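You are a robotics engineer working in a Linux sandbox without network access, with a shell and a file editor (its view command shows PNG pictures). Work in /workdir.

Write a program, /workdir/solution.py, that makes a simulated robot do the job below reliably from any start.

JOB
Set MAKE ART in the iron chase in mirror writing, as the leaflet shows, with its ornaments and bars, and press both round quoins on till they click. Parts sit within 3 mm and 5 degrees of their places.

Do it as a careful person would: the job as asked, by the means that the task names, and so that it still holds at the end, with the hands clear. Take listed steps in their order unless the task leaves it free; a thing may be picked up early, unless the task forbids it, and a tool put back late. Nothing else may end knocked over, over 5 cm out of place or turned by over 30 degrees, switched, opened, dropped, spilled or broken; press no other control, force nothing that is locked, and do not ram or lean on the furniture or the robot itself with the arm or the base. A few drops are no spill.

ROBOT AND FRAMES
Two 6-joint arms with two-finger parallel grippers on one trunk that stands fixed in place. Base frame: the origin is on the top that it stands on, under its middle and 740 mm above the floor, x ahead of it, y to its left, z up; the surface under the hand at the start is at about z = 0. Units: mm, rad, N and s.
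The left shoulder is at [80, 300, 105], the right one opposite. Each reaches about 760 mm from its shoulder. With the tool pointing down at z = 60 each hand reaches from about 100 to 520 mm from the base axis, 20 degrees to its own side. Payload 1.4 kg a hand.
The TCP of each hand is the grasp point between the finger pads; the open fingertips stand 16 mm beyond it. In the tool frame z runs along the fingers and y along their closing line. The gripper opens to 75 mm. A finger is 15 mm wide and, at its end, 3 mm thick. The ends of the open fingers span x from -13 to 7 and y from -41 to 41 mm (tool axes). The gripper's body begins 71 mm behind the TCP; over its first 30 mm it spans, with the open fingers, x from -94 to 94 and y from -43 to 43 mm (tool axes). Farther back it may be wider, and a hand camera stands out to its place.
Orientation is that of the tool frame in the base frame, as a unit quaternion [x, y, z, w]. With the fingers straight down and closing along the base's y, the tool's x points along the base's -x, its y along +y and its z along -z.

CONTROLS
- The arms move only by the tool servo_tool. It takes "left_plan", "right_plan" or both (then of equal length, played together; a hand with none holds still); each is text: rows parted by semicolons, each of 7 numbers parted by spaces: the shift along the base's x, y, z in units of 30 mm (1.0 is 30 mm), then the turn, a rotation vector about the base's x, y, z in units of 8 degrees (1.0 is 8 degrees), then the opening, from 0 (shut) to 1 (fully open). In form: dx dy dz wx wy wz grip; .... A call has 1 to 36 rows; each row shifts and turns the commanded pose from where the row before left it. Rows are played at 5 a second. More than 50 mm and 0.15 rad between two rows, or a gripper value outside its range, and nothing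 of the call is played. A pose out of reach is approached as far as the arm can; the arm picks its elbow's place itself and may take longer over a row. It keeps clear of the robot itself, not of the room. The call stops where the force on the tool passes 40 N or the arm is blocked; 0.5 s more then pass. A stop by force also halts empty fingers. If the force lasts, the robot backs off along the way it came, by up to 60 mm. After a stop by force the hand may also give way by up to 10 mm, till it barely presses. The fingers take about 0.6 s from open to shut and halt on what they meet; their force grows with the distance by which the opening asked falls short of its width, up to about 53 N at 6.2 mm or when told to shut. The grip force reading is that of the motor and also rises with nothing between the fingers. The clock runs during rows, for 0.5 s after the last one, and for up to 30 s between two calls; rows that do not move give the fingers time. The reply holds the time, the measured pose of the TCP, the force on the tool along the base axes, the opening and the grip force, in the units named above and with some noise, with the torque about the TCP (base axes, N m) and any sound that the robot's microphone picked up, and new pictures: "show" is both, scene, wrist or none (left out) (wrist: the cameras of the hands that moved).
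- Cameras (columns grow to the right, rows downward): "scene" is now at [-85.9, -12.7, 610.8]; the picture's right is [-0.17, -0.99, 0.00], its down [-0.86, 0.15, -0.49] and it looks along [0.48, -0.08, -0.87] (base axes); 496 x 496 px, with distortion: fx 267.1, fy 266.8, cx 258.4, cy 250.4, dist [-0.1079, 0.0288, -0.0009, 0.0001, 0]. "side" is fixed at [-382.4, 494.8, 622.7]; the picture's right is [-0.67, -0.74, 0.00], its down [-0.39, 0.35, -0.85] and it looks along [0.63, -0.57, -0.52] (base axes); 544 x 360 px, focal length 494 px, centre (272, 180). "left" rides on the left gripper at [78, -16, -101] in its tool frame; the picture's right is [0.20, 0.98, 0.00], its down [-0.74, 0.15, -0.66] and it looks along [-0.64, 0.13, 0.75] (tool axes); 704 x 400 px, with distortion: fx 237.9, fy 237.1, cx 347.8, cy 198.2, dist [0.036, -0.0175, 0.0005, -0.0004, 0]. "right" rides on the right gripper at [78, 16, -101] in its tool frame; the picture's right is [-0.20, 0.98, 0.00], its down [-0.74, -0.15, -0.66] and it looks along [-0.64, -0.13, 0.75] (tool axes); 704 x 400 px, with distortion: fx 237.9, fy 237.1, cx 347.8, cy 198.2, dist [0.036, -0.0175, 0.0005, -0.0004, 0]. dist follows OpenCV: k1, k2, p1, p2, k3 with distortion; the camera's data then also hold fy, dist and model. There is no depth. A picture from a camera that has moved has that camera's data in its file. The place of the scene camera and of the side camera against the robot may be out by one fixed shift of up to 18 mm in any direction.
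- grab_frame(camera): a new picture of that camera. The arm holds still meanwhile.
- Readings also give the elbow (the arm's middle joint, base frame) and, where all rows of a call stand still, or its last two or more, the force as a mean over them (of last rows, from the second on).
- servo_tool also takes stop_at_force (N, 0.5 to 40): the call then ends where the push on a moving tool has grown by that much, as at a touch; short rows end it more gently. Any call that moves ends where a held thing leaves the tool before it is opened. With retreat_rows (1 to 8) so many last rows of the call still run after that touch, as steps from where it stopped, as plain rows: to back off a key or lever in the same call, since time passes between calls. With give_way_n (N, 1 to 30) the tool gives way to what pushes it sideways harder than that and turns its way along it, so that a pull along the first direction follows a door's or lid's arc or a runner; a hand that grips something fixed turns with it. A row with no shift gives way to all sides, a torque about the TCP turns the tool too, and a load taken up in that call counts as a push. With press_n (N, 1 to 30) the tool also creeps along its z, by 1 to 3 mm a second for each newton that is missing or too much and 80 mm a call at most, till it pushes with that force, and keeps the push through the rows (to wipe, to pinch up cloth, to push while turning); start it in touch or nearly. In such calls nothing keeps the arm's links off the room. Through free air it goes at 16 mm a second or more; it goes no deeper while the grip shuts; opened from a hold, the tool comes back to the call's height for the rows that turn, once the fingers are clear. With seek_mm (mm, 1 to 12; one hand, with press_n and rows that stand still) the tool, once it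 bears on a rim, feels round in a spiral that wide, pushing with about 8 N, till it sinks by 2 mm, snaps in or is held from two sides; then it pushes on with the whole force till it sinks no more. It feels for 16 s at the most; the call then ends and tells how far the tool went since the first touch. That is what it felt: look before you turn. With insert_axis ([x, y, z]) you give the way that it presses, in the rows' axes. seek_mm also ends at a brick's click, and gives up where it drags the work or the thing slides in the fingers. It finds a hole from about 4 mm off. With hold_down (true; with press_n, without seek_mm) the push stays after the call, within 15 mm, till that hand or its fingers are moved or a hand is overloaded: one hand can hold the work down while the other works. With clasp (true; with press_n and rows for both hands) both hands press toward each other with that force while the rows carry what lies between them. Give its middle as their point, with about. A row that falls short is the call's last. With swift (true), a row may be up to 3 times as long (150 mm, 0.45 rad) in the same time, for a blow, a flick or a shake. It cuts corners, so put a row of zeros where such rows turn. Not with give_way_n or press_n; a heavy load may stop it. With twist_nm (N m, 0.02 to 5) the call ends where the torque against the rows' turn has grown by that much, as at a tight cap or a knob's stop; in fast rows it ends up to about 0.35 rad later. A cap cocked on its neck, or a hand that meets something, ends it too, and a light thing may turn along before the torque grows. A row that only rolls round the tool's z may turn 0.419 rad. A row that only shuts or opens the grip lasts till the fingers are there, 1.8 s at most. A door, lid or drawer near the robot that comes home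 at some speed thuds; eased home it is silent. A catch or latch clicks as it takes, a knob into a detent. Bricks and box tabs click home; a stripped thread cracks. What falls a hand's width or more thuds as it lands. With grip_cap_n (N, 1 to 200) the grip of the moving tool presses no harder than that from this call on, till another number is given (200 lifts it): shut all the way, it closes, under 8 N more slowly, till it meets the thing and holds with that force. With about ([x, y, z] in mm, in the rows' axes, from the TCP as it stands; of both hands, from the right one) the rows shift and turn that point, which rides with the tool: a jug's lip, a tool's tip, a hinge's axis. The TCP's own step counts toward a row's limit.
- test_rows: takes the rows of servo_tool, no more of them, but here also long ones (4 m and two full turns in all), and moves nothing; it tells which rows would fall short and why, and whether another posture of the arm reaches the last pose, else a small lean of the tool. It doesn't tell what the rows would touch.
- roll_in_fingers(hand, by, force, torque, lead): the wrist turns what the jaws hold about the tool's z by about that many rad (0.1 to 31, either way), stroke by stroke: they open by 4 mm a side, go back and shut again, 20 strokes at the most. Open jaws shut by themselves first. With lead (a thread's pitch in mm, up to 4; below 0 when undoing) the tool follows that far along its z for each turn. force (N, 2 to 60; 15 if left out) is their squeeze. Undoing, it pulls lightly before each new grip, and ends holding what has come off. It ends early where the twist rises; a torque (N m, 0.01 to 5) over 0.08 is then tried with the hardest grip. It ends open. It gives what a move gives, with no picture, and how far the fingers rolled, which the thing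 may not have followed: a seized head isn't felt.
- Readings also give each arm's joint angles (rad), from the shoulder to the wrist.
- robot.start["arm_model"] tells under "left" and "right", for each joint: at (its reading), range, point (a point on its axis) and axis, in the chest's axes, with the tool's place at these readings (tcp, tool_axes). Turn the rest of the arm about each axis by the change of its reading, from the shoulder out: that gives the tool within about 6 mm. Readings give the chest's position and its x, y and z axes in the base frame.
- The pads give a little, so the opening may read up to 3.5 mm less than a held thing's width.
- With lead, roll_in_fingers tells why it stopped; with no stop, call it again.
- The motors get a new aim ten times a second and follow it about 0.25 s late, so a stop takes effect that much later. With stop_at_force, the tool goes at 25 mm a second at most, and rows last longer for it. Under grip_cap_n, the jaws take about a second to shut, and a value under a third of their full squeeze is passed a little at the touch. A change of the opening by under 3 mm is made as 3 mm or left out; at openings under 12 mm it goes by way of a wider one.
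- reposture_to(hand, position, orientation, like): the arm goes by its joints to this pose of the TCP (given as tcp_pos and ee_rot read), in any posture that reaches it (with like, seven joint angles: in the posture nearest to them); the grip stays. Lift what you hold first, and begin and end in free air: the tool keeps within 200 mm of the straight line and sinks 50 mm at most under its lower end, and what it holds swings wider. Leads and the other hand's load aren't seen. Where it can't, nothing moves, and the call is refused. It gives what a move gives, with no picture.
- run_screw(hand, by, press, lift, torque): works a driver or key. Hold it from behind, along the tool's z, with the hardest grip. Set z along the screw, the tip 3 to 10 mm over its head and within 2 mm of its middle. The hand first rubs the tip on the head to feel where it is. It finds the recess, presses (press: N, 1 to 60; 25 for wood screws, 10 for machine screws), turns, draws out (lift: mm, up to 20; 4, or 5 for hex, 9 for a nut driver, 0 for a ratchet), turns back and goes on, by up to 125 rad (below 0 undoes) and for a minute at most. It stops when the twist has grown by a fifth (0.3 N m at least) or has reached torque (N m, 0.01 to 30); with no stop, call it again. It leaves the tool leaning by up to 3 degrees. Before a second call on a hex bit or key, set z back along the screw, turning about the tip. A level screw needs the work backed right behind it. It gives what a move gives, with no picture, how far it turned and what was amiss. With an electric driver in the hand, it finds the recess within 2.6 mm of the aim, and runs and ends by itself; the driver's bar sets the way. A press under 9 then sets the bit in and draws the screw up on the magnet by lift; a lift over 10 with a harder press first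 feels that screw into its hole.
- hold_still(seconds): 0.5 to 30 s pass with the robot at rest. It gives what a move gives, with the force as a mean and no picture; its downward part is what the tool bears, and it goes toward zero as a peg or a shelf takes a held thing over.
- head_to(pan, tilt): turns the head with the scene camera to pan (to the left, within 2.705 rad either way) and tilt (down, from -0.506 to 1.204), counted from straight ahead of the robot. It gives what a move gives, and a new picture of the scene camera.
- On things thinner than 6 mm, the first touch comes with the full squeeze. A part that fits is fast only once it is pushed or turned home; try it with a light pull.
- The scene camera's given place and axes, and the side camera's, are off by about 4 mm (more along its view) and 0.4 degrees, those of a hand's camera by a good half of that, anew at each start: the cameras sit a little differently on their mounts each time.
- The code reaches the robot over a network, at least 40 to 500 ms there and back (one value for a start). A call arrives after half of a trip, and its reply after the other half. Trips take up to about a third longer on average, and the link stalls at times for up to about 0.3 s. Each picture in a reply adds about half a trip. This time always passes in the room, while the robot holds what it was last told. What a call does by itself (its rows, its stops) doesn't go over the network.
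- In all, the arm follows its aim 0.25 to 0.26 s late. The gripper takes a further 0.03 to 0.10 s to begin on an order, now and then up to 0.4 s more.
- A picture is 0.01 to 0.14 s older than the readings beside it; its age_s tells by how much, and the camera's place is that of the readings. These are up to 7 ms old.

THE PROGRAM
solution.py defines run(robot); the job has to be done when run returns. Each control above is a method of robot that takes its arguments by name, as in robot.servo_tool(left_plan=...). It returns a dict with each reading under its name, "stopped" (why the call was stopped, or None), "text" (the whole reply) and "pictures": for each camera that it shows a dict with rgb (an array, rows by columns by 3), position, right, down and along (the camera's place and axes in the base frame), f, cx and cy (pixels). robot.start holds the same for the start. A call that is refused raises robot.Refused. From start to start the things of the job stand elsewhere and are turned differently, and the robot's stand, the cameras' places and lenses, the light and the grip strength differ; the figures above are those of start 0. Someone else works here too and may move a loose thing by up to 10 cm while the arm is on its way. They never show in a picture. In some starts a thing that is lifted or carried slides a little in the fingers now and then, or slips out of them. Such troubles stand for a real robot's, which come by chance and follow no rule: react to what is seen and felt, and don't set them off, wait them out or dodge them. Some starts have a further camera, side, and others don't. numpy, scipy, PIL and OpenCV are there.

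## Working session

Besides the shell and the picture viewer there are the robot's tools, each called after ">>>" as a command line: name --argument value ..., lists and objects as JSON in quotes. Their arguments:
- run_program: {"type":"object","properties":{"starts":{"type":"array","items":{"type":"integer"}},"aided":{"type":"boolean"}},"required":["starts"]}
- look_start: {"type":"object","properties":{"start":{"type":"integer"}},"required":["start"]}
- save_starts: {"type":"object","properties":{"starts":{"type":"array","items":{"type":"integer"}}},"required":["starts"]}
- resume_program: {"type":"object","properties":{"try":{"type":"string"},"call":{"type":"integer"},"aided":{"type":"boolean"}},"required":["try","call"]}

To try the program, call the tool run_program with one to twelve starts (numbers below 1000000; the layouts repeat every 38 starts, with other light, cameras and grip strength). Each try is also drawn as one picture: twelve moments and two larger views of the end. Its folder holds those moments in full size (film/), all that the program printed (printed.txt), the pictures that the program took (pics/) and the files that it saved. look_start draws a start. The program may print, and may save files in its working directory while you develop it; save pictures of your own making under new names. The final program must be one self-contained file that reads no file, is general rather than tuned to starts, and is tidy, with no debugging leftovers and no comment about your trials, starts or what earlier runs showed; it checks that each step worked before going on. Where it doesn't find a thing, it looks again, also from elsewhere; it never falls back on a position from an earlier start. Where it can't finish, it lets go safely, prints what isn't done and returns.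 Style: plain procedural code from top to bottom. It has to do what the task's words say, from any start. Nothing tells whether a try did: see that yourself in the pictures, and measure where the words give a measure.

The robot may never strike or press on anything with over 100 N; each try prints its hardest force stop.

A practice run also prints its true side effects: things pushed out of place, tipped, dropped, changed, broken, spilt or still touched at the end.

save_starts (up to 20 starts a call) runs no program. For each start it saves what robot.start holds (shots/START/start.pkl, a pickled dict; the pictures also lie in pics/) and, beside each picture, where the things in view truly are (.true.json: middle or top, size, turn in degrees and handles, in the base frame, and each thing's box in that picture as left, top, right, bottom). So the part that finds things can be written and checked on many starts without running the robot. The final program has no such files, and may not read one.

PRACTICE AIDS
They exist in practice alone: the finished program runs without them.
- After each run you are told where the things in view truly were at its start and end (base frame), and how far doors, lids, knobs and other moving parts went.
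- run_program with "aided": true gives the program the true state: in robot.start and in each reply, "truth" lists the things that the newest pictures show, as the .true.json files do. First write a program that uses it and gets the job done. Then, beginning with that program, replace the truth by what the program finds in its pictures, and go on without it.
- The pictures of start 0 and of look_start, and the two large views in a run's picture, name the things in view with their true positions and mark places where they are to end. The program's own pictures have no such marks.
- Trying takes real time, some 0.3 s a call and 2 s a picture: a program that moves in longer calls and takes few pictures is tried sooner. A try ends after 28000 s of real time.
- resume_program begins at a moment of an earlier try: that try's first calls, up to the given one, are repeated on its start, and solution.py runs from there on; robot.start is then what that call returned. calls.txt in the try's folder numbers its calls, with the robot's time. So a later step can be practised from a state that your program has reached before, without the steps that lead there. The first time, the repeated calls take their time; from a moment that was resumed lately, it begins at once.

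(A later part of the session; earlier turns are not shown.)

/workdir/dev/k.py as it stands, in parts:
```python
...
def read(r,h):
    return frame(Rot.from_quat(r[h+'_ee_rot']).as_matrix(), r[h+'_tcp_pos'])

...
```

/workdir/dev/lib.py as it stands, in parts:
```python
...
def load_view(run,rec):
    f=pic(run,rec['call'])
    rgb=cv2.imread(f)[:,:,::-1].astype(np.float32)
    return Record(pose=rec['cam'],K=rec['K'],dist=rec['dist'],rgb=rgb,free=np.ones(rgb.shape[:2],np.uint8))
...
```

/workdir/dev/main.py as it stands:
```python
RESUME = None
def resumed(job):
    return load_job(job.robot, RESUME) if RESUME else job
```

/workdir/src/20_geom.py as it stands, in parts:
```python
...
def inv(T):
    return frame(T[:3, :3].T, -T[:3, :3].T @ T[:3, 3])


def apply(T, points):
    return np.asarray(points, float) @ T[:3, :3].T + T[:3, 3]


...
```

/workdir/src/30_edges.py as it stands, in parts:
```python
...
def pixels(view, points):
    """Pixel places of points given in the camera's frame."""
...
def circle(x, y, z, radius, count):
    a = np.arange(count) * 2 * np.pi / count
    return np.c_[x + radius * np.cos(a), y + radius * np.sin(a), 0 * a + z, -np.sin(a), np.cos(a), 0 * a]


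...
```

View /workdir/v/a.png

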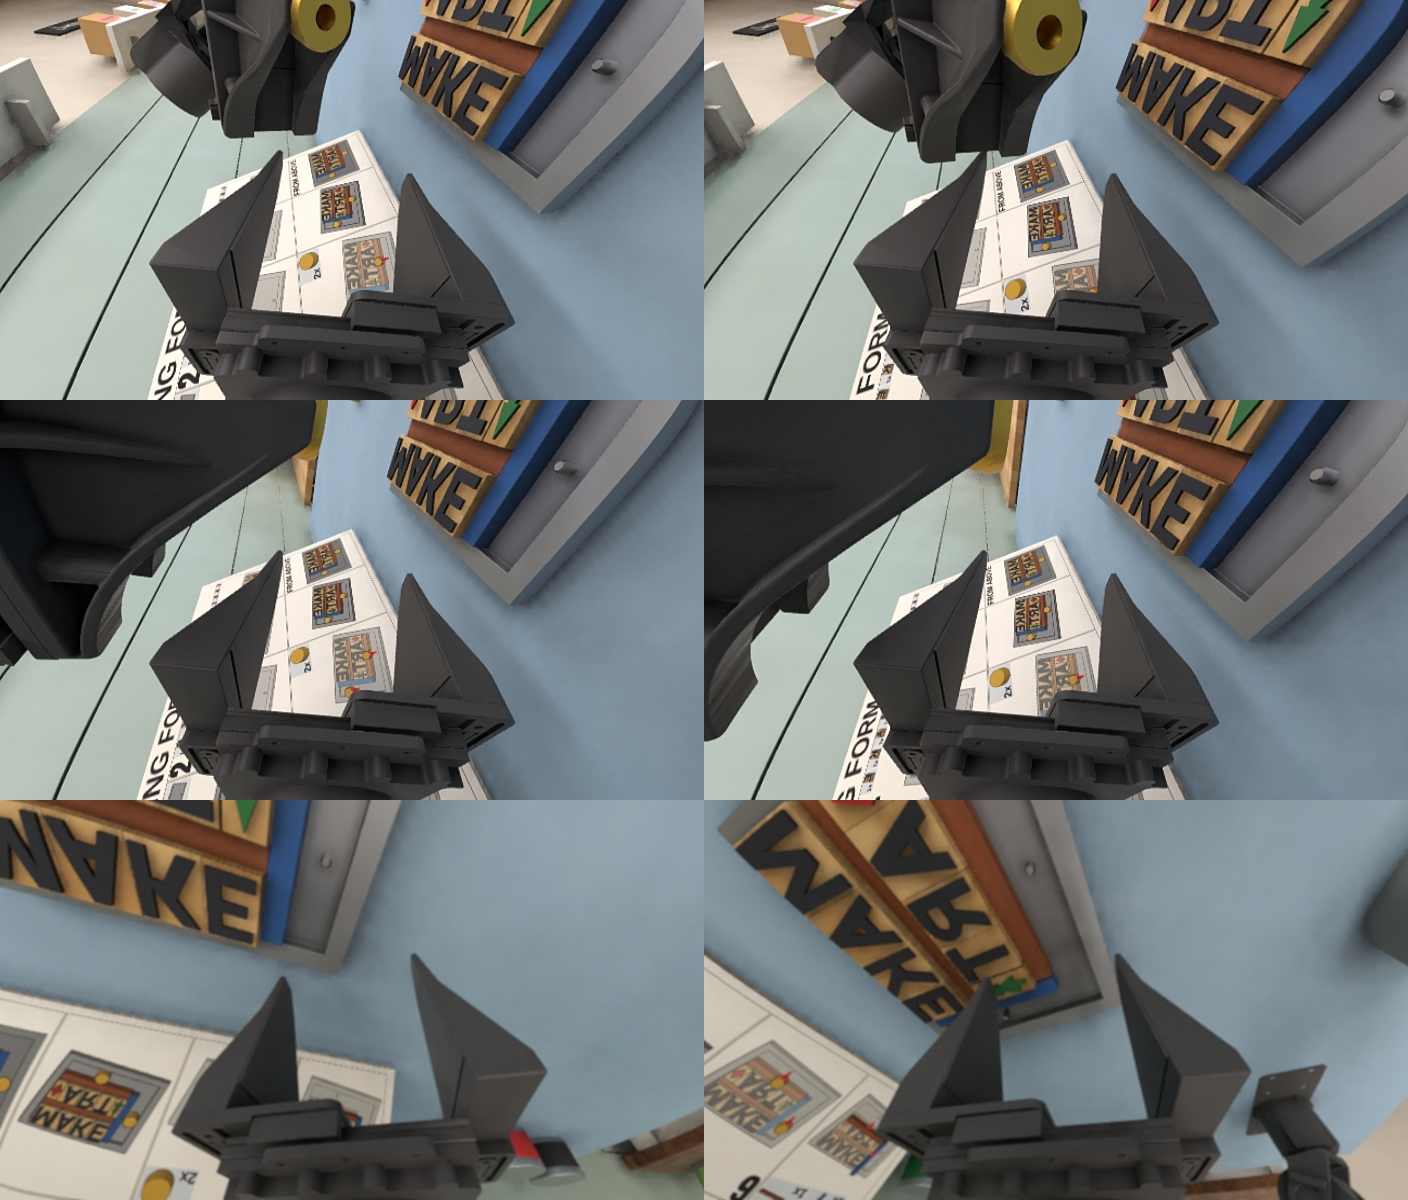

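```bash
cd /workdir && cat > /tmp/q.py <<'EOF'
exec(open('dev/lib.py').read())
I=[cv2.imread('runs/020_start29/%s.png'%n) for n in 'q0 q1 q2 q3'.split()]
a=cv2.resize(I[1][0:100,280:400],None,fx=6,fy=6,interpolation=cv2.INTER_CUBIC)
b=cv2.resize(I[3][45:105,585:657],None,fx=10,fy=10,interpolation=cv2.INTER_CUBIC)
c=cv2.resize(I[3][0:100,240:360],None,fx=6,fy=6,interpolation=cv2.INTER_CUBIC)
d=cv2.resize(I[1][70:130,632:704],None,fx=10,fy=10,interpolation=cv2.INTER_CUBIC)
cv2.imwrite('v/a.png',np.vstack([np.hstack([a,b]),np.hstack([c,d])]))
EOF
python3 /tmp/q.py
```

```text
(no output)
```

View /workdir/v/a.png

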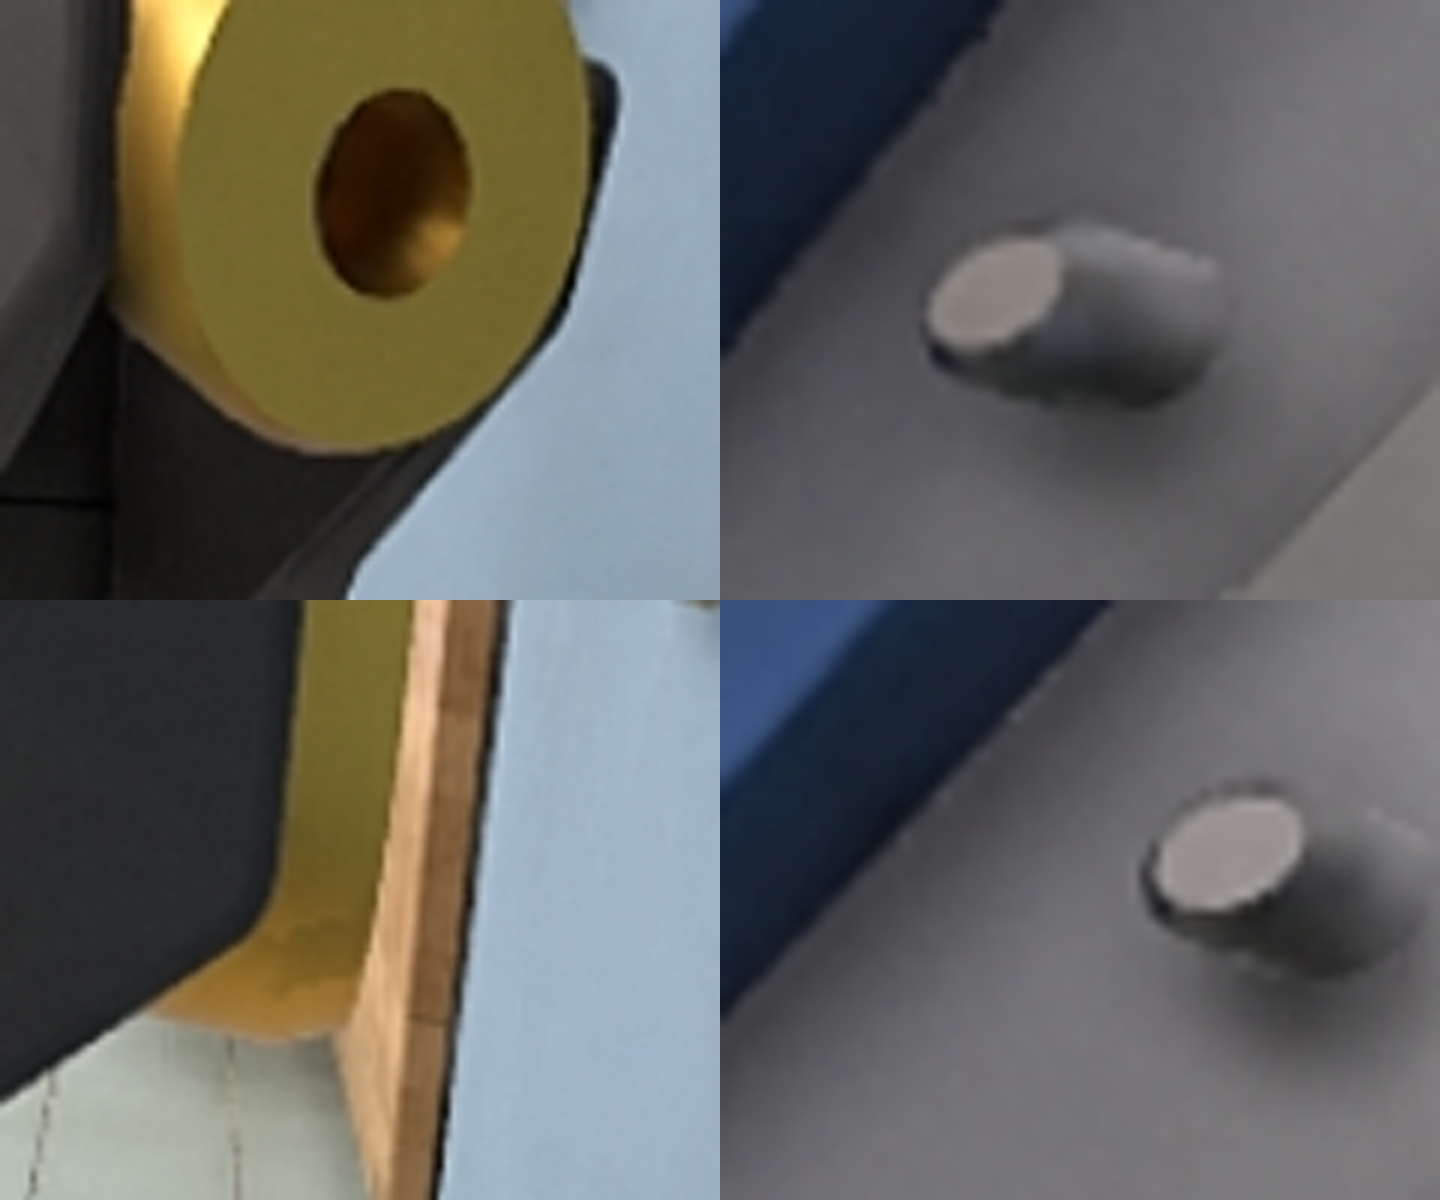

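```bash
cd /workdir && cat > /tmp/q.py <<'EOF'
exec(open('dev/lib.py').read())
run='018_start29'
V=pickle.load(open(f'runs/{run}/views.pkl','rb'))
R=[r for r in V if r['kind']=='quoin' and abs(r['pose'][2,3])<4 and r['share']>.6]
R=sorted(R,key=lambda r:np.linalg.norm(r['cam'][:3,3]-r['pose'][:3,3]))
ims=[]
for r in R[:2]+[x for x in R if x['hand']=='left'][:2]+R[8:10]:
    v=load_view(run,r); T=inv(v.pose)@r['pose']; c=pixels(v,apply(T,(0,0,10))); s=8
    x0,y0=int(c[0])-30,int(c[1])-34
    im=cv2.warpAffine(v.rgb[:,:,::-1].astype(np.uint8),np.array([[s,0,-s*x0+3.5],[0,s,-s*y0+3.5]],float),(60*s,68*s),flags=cv2.INTER_CUBIC)
    for z,rad,col in ((18.7,12.85,(0,255,0)),(0,11.3,(0,0,255)),(5,13,(255,0,0))):
        for p in pixels(v,apply(T,circle(0,0,z,rad,48)[:,:3])): cv2.circle(im,(int((p[0]-x0)*s+3.5),int((p[1]-y0)*s+3.5)),1,col,-1)
    ims.append(im); print(r['call'],r['hand'],inv(T)[:3,3],r['pose'][2,3])
while len(ims)<6: ims.append(ims[0]*0)
cv2.imwrite('v/a.png',np.vstack([np.hstack(ims[:3]),np.hstack(ims[3:6])]))
EOF
python3 /tmp/q.py
```

```text
211 right [-43.75  70.37 157.96] -0.6218965128572904
160 right [-17.91 -80.52 159.45] -0.3597511624521985
20 left [305.43   6.19 234.46] -0.03951738066905364
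39 right [-170.12   -1.15  158.26] -0.4236996009798588
18 right [-113.82   -2.02  231.77] -0.5189128656080868
```

```bash
cd /workdir && cat build.sh && wc -l src/*.py dev/*.py && cat src/10_head.py src/20_geom.py
```

```text
#!/bin/bash
# usage: build.sh dev/main.py  (dev build)  |  build.sh final
cd /workdir
if [ "$1" = final ]; then cat src/*.py | grep -v '#D$' > solution.py; else cat src/*.py dev/hooks.py "$@" > solution.py; fi
python3 -m py_compile solution.py
    72 src/10_head.py
   124 src/20_geom.py
   205 src/30_edges.py
    96 src/40_room.py
   214 src/50_move.py
   153 src/60_look.py
   276 src/70_find.py
   174 src/80_plan.py
   204 src/85_work.py
   102 src/90_run.py
    17 dev/a1.py
    40 dev/a10.py
    29 dev/a11.py
    63 dev/a12.py
    27 dev/a2.py
    10 dev/a3.py
    10 dev/a4.py
    19 dev/a5.py
    27 dev/a6.py
    45 dev/a7.py
    37 dev/a8.py
    23 dev/a9.py
    15 dev/b1.py
    37 dev/b2.py
    44 dev/b3.py
    22 dev/b4.py
    18 dev/b5.py
    10 dev/b6.py
    29 dev/b7.py
     5 dev/c1.py
    13 dev/c2.py
    32 dev/c3.py
    17 dev/c4.py
    12 dev/c5.py
    12 dev/c6.py
    17 dev/c7.py
    29 dev/c8.py
    13 dev/c9.py
    42 dev/e1.py
    39 dev/e2.py
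    11 dev/e3.py
    31 dev/ex.py
    20 dev/f1.py
    22 dev/f2.py
    22 dev/g1.py
    22 dev/g2.py
    39 dev/hooks.py
    74 dev/k.py
    32 dev/kin.py
    27 dev/lib.py
     3 dev/main.py
    33 dev/p1.py
    14 dev/p2.py
    28 dev/p3.py
    98 dev/vis0.py
  2849 total
"""Sets the printing form MAKE ART in the iron chase and locks it with the two quoins.

Units are mm, rad and N. Poses are 4 x 4 matrices. The frame of the chase and of each part has its
origin in the middle of its underside, x along the lines of type and y up the letters.
"""
from types import SimpleNamespace as Record

import cv2
import numpy as np
from scipy.ndimage import gaussian_filter1d, maximum_filter1d
from scipy.spatial.transform import Rotation

# ---------------------------------------------------------------- the form, as the leaflet shows it

OUTER, INNER, WALL_TOP, FLOOR = (102.5, 83.8), (88.5, 69.8), 15., 5.
PINS, PIN_TOP = ((-75.5, 14.2), (20.5, -56.8)), 17.
BLOCK_TOP, GLYPH_TOP = 21., 23.2
SIZE = {'M': (40, 42, BLOCK_TOP), 'A': (34, 42, BLOCK_TOP), 'K': (33, 42, BLOCK_TOP), 'E': (28, 42, BLOCK_TOP),
        'R': (32, 42, BLOCK_TOP), 'T': (30, 42, BLOCK_TOP), 'diamond': (20, 42, BLOCK_TOP),
        'tree': (20, 42, BLOCK_TOP), 'long bar': (136, 14, 14), 'side bar': (110, 14, 14), 'quoin': (26, 26, 19)}
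HALF_TURN_ALIKE = ('diamond', 'long bar', 'side bar')
GLYPHS = {
    'M': [[(-18, 18.6), (-18, -18.4), (-11.1, -18.4), (-10.7, 6.7), (-3.4, -12.8), (3.4, -12.8), (10.7, 6.7),
           (11.1, -18.4), (18, -18.4), (18, 18.6), (7.3, 18.6), (0, -2.5), (-7.3, 18.6)]],
    'A': [[(-3.8, 18.5), (-14.9, -18.3), (-7.3, -18.3), (-5.1, -11), (5.1, -11), (7.3, -18.3), (14.9, -18.3),
           (3.8, 18.5)], [(0, 5.4), (3, -4.4), (-3, -4.4)]],
    'K': [[(14.3, 18.4), (7.3, 18.4), (7.2, .8), (-5.4, 18.4), (-13.6, 18.4), (-3.5, 3.7), (-14.2, -18.3),
           (-6, -18.3), (1.8, -2.9), (7.3, -4.2), (7.3, -18.3), (14.3, -18.3)]],
    'E': [[(11.9, 18.3), (-11.9, 18.3), (-11.9, 11.5), (4.9, 11.5), (4.9, 3.2), (-8.2, 3.2), (-8.2, -3.2),
           (4.9, -3.2), (4.9, -11.5), (-11.9, -11.5), (-11.9, -18.3), (11.9, -18.3)]],
    'R': [[(13.8, 18.5), (-1.7, 18.5), (-7.9, 16.9), (-12, 12.8), (-13.7, 7.6), (-12.1, 1.9), (-6.3, -3.3),
           (-14, -18.5), (-5.8, -18.5), (1.7, -3.7), (6.7, -3.8), (6.7, -18.5), (13.8, -18.5)],
          [(-6.2, 10), (-2.2, 12), (6.7, 11.9), (6.7, 2.8), (-3.3, 2.9), (-6.3, 5.8)]],
    'T': [[(-12.9, 18.4), (-12.9, 11.2), (-3.6, 11.2), (-3.6, -18.5), (3.6, -18.5), (3.6, 11.2), (12.9, 11.2),
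           (12.9, 18.4)]],
    'diamond': [[(0, 15), (-8, 0), (0, -15), (8, 0)]],
    'tree': [[(0, 18.8), (-5.6, 2), (-2.6, 1.4), (-7.8, -11.4), (-2, -11.7), (-1.9, -19), (1.9, -19), (2, -11.7),
              (7.8, -11.4), (2.6, 1.4), (5.6, 2)]]}
# Kind, x, y and turn of each place in the chase, in the leaflet's order.
PLACES = (('M', 68.5, 48.8, 0), ('A', 31.5, 48.8, 0), ('K', -2, 48.8, 0), ('E', -32.5, 48.8, 0),
          ('long bar', 20.5, 20.8, 0),
          ('diamond', 78.5, -7.2, 0), ('A', 51.5, -7.2, 0), ('R', 18.5, -7.2, 0), ('T', -12.5, -7.2, 0),
          ('tree', -37.5, -7.2, 0),
          ('long bar', 20.5, -35.2, 0), ('side bar', -54.5, 14.8, np.pi / 2),
          ('quoin', *PINS[0], 0), ('quoin', *PINS[1], 0))

# ---------------------------------------------------------------- the robot

HANDS = ('left', 'right')
BASE = {'left': np.array([60., 300., 105.]), 'right': np.array([60., -300., 105.])}
JOINT_AT = np.array([[0, 0, 0], [20, 0, 0], [20, 0, 264], [265, 0, 324], [265, 0, 250], [265, 0, 250]], float)
JOINT_AXIS = np.array([[0, 0, 1], [0, 1, 0], [0, 1, 0], [0, 1, 0], [1, 0, 0], [0, 0, 1]], float)
JOINT_LOW = np.array([-2.55, -1.50, -1.17, -3.05, -1.48, -2.05])
JOINT_HIGH = np.array([2.55, 2.0, 1.45, -0.04, 1.48, 2.05])
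FRICTION = np.array([.0045, .002, .006, .0065, .008, .0065])  # how far a joint trails its command,
PER_REACH = np.array([0, 3e-5, 1.4e-5, 0, 0, 0])              # and how much more for each mm of reach
BACKLASH = np.array([.003, .0015, 0, 0, 0, 0])                # how far a link trails its motor
DOWN = np.diag([-1., 1., -1.])
# Outline of a finger as its camera sees it: tool x, distance from its gripping face, tool z.
FINGER = np.array([[-47.2, 2.1, -33], [-10.7, -.1, 8], [-1.8, .2, 16], [5.2, 1.4, 16], [6.3, 2.5, 16],
                   [6.5, 7.5, -12.5], [6.7, 21.4, -46]])
MOUNT = {'left': ((-.599, -.4884, 1.3038), (78, -16, -101)), 'right': ((-.5152, -.6325, 1.6896), (78, 16, -101))}


class GiveUp(Exception):
    """The job can't be carried on."""


class Setback(Exception):
    """A step didn't work; it can be tried anew after a fresh look."""


# ---------------------------------------------------------------- geometry

def rot(vector):
    return cv2.Rodrigues(np.asarray(vector, float))[0]


def turn_of(R):
    return Rotation.from_matrix(R).as_rotvec()


def frame(R=np.eye(3), p=(0, 0, 0)):
    T = np.eye(4)
    T[:3, :3], T[:3, 3] = R, p
    return T


def shift(x, y, z):
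    return frame(p=(x, y, z))


def flat(x, y, yaw, z=0.):
    return frame(rot([0, 0, yaw]), (x, y, z))


def inv(T):
    return frame(T[:3, :3].T, -T[:3, :3].T @ T[:3, 3])


def apply(T, points):
    return np.asarray(points, float) @ T[:3, :3].T + T[:3, 3]


def nudged(T, twist):
    return T @ frame(rot(twist[3:]), twist[:3])


def twist_between(A, B):
    D = inv(A) @ B
    return np.r_[D[:3, 3], turn_of(D[:3, :3])]


def yaw_of(T):
    return np.arctan2(T[1, 0] - T[0, 1], T[0, 0] + T[1, 1])


def levelled(T, z=0.):
    return flat(T[0, 3], T[1, 3], yaw_of(T), z)


def wrap(angle, period=2 * np.pi):
    return (angle + period / 2) % period - period / 2


def tool(p, yaw, lean=0., side=0.):
    """A tool pose with the fingers down; lean swings them away from the camera, side along their closing line."""
    return frame(rot([0, 0, yaw]) @ rot([0, -lean, 0]) @ rot([side, 0, 0]) @ DOWN, p)


def chain(hand, q):
    """The tool pose at joint angles q, with a point on each joint's axis and that axis."""
    G, points, axes = frame(p=BASE[hand]), [], []
    for at, axis, angle in zip(JOINT_AT, JOINT_AXIS, q):
        points.append(apply(G, at))
        axes.append(G[:3, :3] @ axis)
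        R = rot(axis * angle)
        G = G @ frame(R, at - R @ at)
    return G @ frame(DOWN, (221, 0, 83.7)), np.array(points), np.array(axes)


def fk(hand, q):
    return chain(hand, q)[0]


def ik(hand, T):
    """Joint angles for one tool pose or a stack of them."""
    wrist = T[..., :3, :3] @ np.array([-44, 0, -166.3]) + T[..., :3, 3] - BASE[hand]
    yaw = np.arctan2(wrist[..., 1], wrist[..., 0])
    R, c, s = T[..., :3, :3] @ DOWN, np.cos(yaw)[..., None], np.sin(yaw)[..., None]
    ahead, across = c * R[..., 0, :] + s * R[..., 1, :], c * R[..., 1, :] - s * R[..., 0, :]
    side = -np.arcsin(np.clip(across[..., 2], -1, 1))
    pitch = np.arctan2(ahead[..., 2], R[..., 2, 2])
    roll = np.arctan2(across[..., 0], across[..., 1])
    r = np.hypot(wrist[..., 0], wrist[..., 1]) - 20 + 74 * np.sin(pitch)
    z = wrist[..., 2] + 74 * np.cos(pitch)
    upper, fore = 264., np.hypot(245, 60)
    bend = np.arccos(np.clip((r * r + z * z - upper ** 2 - fore ** 2) / (2 * upper * fore), -1, 1))
    shoulder = np.arctan2(r, z) - np.arctan2(fore * np.sin(bend), upper + fore * np.cos(bend))
    elbow = bend - np.arctan2(245, 60)
    return np.stack([yaw, shoulder, elbow, pitch - shoulder - elbow, side, roll], -1)


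def joint_room(q):
    return np.minimum(q - JOINT_LOW, JOINT_HIGH - q).min(-1)


def box(pose, low, high):
    return inv(pose), np.array(low, float), np.array(high, float)


def part_box(kind, pose):
    x, y, z = SIZE[kind]
    return box(pose, (-x / 2, -y / 2, 0), (x / 2, y / 2, z))


def chase_boxes(pose):
    (ox, oy), (ix, iy) = OUTER, INNER
    return [box(pose, (-ox, iy, 0), (ox, oy, WALL_TOP)), box(pose, (-ox, -oy, 0), (ox, -iy, WALL_TOP)),
            box(pose, (ix, -oy, 0), (ox, oy, WALL_TOP)), box(pose, (-ox, -oy, 0), (-ix, oy, WALL_TOP)),
            box(pose, (-ox, -oy, 0), (ox, oy, FLOOR))]


def hidden(eye, points, boxes):
    """Which points have one of the boxes between them and the eye."""
    out = np.zeros(len(points), bool)
    for into, low, high in boxes:
        start = apply(into, eye)
        way = apply(into, points) - start
        way[np.abs(way) < 1e-9] = 1e-9
        a, b = (low + .15 - start) / way, (high - .15 - start) / way
        enter, leave = np.minimum(a, b).max(1), np.maximum(a, b).min(1)
        out |= (enter < leave) & (enter < .999) & (leave > 0)
    return out
```

```bash
cd /workdir && cat src/30_edges.py
```

```text
# ---------------------------------------------------------------- fitting a thing's edges to a picture

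def view_of(picture):
    U, _, Vt = np.linalg.svd(np.array([picture['right'], picture['down'], picture['along']]).T)
    K = np.array([[picture['f'], 0, picture['cx']], [0, picture.get('fy', picture['f']), picture['cy']], [0, 0, 1]])
    rgb = picture['rgb'].astype(np.float32)
    return Record(pose=frame(U @ Vt, picture['position']), K=K, rgb=rgb, free=np.ones(rgb.shape[:2], np.uint8),
                  dist=np.array(picture.get('dist', np.zeros(5)), float))


def pixels(view, points):
    """Pixel places of points given in the camera's frame."""
    depth = np.maximum(points[..., 2], 1e-3)
    x, y = points[..., 0] / depth, points[..., 1] / depth
    k1, k2, p1, p2, k3 = view.dist
    r = np.minimum(x * x + y * y, 3.6)
    u, v = x * k + 2 * p1 * x * y + p2 * (r + 2 * x * x), y * k + 2 * p2 * x * y + p1 * (r + 2 * y * y)
    return np.clip(np.stack([view.K[0, 0] * u + view.K[0, 2], view.K[1, 1] * v + view.K[1, 2]], -1), -9999, 9999)


def sample(image, uv, how=cv2.INTER_LINEAR):
    uv = uv.astype(np.float32)
    return cv2.remap(image, uv[..., 0], uv[..., 1], how, borderValue=0)


def line(a, b, step, trim=1.5):
    """Rows of point and direction along an edge."""
    a, b = np.array(a, float), np.array(b, float)
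    length = np.linalg.norm(b - a)
    count = max(1, int(round((length - 2 * trim) / step)))
    places = trim + (length - 2 * trim) * (np.arange(count) + .5) / count
    return np.c_[a + places[:, None] * (b - a) / length, np.tile((b - a) / length, (count, 1))]


def corners(x, y, z):
    return [(x, y, z), (-x, y, z), (-x, -y, z), (x, -y, z)]


def outline(points, step):
    return np.vstack([line(a, b, step) for a, b in zip(points, points[1:] + points[:1])
                      if np.linalg.norm(np.subtract(a, b)) > 3.5])


def circle(x, y, z, radius, count):
    a = np.arange(count) * 2 * np.pi / count
    return np.c_[x + radius * np.cos(a), y + radius * np.sin(a), 0 * a + z, -np.sin(a), np.cos(a), 0 * a]


def glyph_mask(kind):
    """The glyph on a grid of 0.2 mm that spans 60 mm."""
    return cv2.fillPoly(np.zeros((301, 301), np.uint8),
                        [np.rint((np.array(p) + 30) * 5).astype(np.int32) for p in GLYPHS[kind]], 1)


def edges_of(kind, eye):
    """The edges of a thing that an eye sees, both in the thing's frame."""
    if kind == 'chase':
        edges = np.vstack([outline(corners(*OUTER, WALL_TOP), 3), outline(corners(*OUTER, 0), 12),
                           outline(corners(*INNER, WALL_TOP), 3)])
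        return edges[~hidden(eye, edges[:, :3], chase_boxes(np.eye(4)))]
    x, y, z = np.array(SIZE[kind]) * (.5, .5, 1)
    if kind == 'quoin':
        toward, spread = np.arctan2(eye[1], eye[0]), np.arccos(min(1., x / np.hypot(*eye[:2])))
        top, foot = circle(0, 0, z - .3, x - .15, 48), circle(0, 0, 0, x, 16)
        flanks = [line((x * np.cos(a), x * np.sin(a), 5), (x * np.cos(a), x * np.sin(a), z), 1.5)
                  for a in (toward - spread, toward + spread)]
        return np.vstack([top, foot[foot[:, :2] @ eye[:2] > x * x]] + flanks)
    step = 2 if kind in GLYPHS else 2.5
    top, foot = corners(x, y, z), corners(x, y, 0)
    edges = np.vstack([outline(top, step), outline(foot, step)] + [line(a, b, step) for a, b in zip(top, foot)])
    edges = edges[~hidden(eye, edges[:, :3], [part_box(kind, np.eye(4))])]
    if kind not in GLYPHS:
        return edges
    glyph = np.vstack([outline([(*p, GLYPH_TOP) for p in shape], step) for shape in GLYPHS[kind]])
    glyph[(eye[0] - glyph[:, 0]) * glyph[:, 4] > (eye[1] - glyph[:, 1]) * glyph[:, 3], 2] = z
    outward = np.r_[np.full(len(edges), -1.2), np.full(len(glyph), 1.2)][:, None]
    edges, mask = np.vstack([edges, glyph]), glyph_mask(kind)
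    beside = edges[:, :2] + outward * np.c_[edges[:, 4], -edges[:, 3]]
    covered = np.zeros(len(edges), bool)
    for height in np.linspace(z, GLYPH_TOP, 3):
        on_ray = beside + (eye[:2] - beside) * np.maximum(height - edges[:, 2:3], 0) / (eye[2] - edges[:, 2:3])
        cell = np.clip(np.rint((on_ray + 30) * 5).astype(int), 0, 300)
        covered |= (mask[cell[:, 1], cell[:, 0]] > 0) & (edges[:, 2] > z - .1)
    return edges[~covered]


def finger_edges(opening):
    edges = []
    for side in (-1, 1):
        p = FINGER * (1, side, 1) + (0, side * opening / 2, 0)
        edges += [line(p[0], p[1], 1, 2), line(p[1], p[2], 1, .8), line(p[3], p[4], 1, .8),
                  line(p[4], p[5], 1.5, 2), line(p[5], p[6], 1.5, 2)]
    return np.vstack(edges)


def mask_gripper(view, mount, opening):
    """Marks the gripper's own pixels as not free."""
    hulls = [np.array([(x, y, z) for x, z in ((11, -58), (-60, -58), (11, -150), (-60, -150)) for y in (-45, 45)])]
    for side in (-1, 1):
        tip = np.vstack([FINGER[1:6], [(6.5, 0, -12.5), (-29, 0, -12.5), (-29, 5, -12.5)]])
        root = np.array([(6.5, 0, -12.5), (6.5, 7.5, -12.5), (-29, 0, -12.5), (8, 26, -52), (8, 26, -75),
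                         (8, 0, -75), (-70, 0, -58), (-60, 26, -75)])
        hulls += [p * (1, side, 1) + (0, side * opening / 2, 0) for p in (tip, root)]
    for hull in hulls:
        uv = np.rint(pixels(view, apply(inv(mount), hull))).astype(np.int32)
        cv2.fillConvexPoly(view.free, cv2.convexHull(uv), 0)
    view.free = cv2.erode(view.free, np.ones((5, 5), np.uint8))


def probe_edges(view, pose, edges, reach):
    """For each edge point: how a twist of the pose moves it across its edge, and the contrast along that way."""
    points = edges[:, :3]
    uv = pixels(view, apply(pose, points))
    tangent = pixels(view, apply(pose, points + edges[:, 3:])) - uv
    tangent /= np.linalg.norm(tangent, axis=1, keepdims=True) + 1e-9
    normal = tangent[:, ::-1] * (1, -1)
    steps = np.diag([1e-2] * 3 + [1e-4] * 3)
    slopes = np.stack([((pixels(view, apply(nudged(pose, s), points)) - uv) * normal).sum(1) / s.sum()
                       for s in steps], 1)
    across = np.arange(-reach - 3, reach + 3.01, .5)
    grid = uv[:, None] + across[None, :, None] * normal[:, None]
    colours = np.mean([sample(view.rgb, grid + s * tangent[:, None], cv2.INTER_CUBIC)
                       for s in (-1.5, -.5, .5, 1.5)], 0)
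    inside = ((grid > 4) & (grid < np.array(view.free.shape[::-1]) - 5)).all(2)
    free = (sample(view.free, grid, cv2.INTER_NEAREST) > 0) & inside & (apply(pose, points)[:, 2:] > 20)
    change = 2 * np.linalg.norm(gaussian_filter1d(colours, 1.6, axis=1, order=1), axis=2)
    contrast = free * change / (np.linalg.norm(gaussian_filter1d(colours, 3, axis=1), axis=2) + 40)
    return slopes, across[6:-6], contrast[:, 6:-6], free[:, 6:-6]


def fit_edges(view, guess, doubt, visible):
    """Fits a pose in the camera's frame. doubt is the covariance of the guess; visible(pose) gives the edges."""
    scales = np.linalg.cholesky(doubt + 1e-12 * np.eye(6))
    u, random = np.zeros(6), np.random.default_rng(0)
    failed = Record(pose=guess, twist=np.zeros(6), doubt=doubt, share=0., count=0)
    for spread in (1, .4, .15):
        pose = nudged(guess, scales @ u)
        edges = visible(pose)
        if len(edges) < 8:
            return failed
        slopes, _, _, free = probe_edges(view, pose, edges, 4)
        if free.any(1).sum() < 8:
            return failed
        reach = 3 * spread * np.percentile(np.linalg.norm(slopes @ scales, axis=1)[free.any(1)], 80)
        if reach < 2:
            break
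        reach = int(np.clip(reach, 4, 70))
        slopes, across, contrast, free = probe_edges(view, pose, edges, reach)
        used = free.any(1)
        A, contrast, free = slopes[used] @ scales, contrast[used], free[used]
        peaks = np.clip((contrast * (contrast >= maximum_filter1d(contrast, 5, axis=1)) - .008) / .04, 0, 1)
        mean, cov = np.zeros(6), np.eye(6) * spread ** 2
        for _ in range(9):
            tries = np.vstack([mean, random.multivariate_normal(mean, cov, 2000)])
            blur = max(2., .4 * np.sqrt(np.median(((A @ cov) * A).sum(1))))
            reward = np.where(free, np.minimum(gaussian_filter1d(peaks, blur, axis=1) * blur * 2.507, 1), .3)
            cell = np.clip(np.rint((tries @ A.T + reach) * 2).astype(int), 0, len(across) - 1)
            score = reward[np.arange(len(A)), cell].sum(1) - .5 * ((tries + u) ** 2).sum(1)
            best = tries[np.argsort(-score)[:50]]
            mean, cov = best[:16].mean(0), 1.3 * np.cov(best.T) + 1e-8 * np.eye(6)
        u = u + mean
    for reach, noise in ((4, 1.5), (3, 1.), (2, .6), (2, .4)):
        pose = nudged(guess, scales @ u)
        edges = visible(pose)
        if len(edges) < 8:
            return failed
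        slopes, across, contrast, free = probe_edges(view, pose, edges, reach)
        A, middle = slopes @ scales, contrast[:, 1:-1]
        is_peak = (middle > contrast[:, :-2]) & (middle >= contrast[:, 2:]) & free[:, :-2] & free[:, 2:]
        merit = is_peak * np.minimum(middle, .08) * np.exp(-(across[1:-1] / reach) ** 2)
        k, i = merit.argmax(1) + 1, np.arange(len(A))
        before, peak, after = contrast[i, k - 1], contrast[i, k], contrast[i, k + 1]
        found = across[k] + np.clip(.25 * (before - after) / np.minimum(before - 2 * peak + after, -1e-9), -1, 1)
        trust, step = np.clip((peak - .008) / .04, 0, 1) * (merit.max(1) > 0), np.zeros(6)
        for _ in range(5):
            weight = trust / (1 + ((found - A @ step) / noise) ** 2) ** 2
            information = (A.T * weight) @ A + np.eye(6)
            step = np.linalg.solve(information, (A.T * weight) @ found - u)
        u = u + step
    count = int(((np.abs(found - A @ step) < 1) & (trust > .1)).sum())
    return Record(pose=nudged(guess, scales @ u), twist=scales @ u, count=count,
                  doubt=scales @ np.linalg.inv(information) @ scales.T,
                  share=count / max(1, free[:, len(across) // 2].sum()))


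def fit_thing(view, kind, guess, doubt, covers=()):
    """Fits a thing's pose in the base frame; covers are boxes in the frame of the guess that may hide it."""
    to_camera = inv(view.pose) @ guess

    def visible(pose):
        edges = edges_of(kind, inv(pose)[:3, 3])
        if kind == 'chase':
            return edges[~hidden(inv(pose)[:3, 3], edges[:, :3], covers)]
        return edges[~hidden(inv(to_camera)[:3, 3], apply(inv(to_camera) @ pose, edges[:, :3]), covers)]

    fit = fit_edges(view, to_camera, doubt, visible)
    fit.pose = view.pose @ fit.pose
    return fit


def spread_of(*sigmas):
    return np.diag(np.square(sigmas))
```

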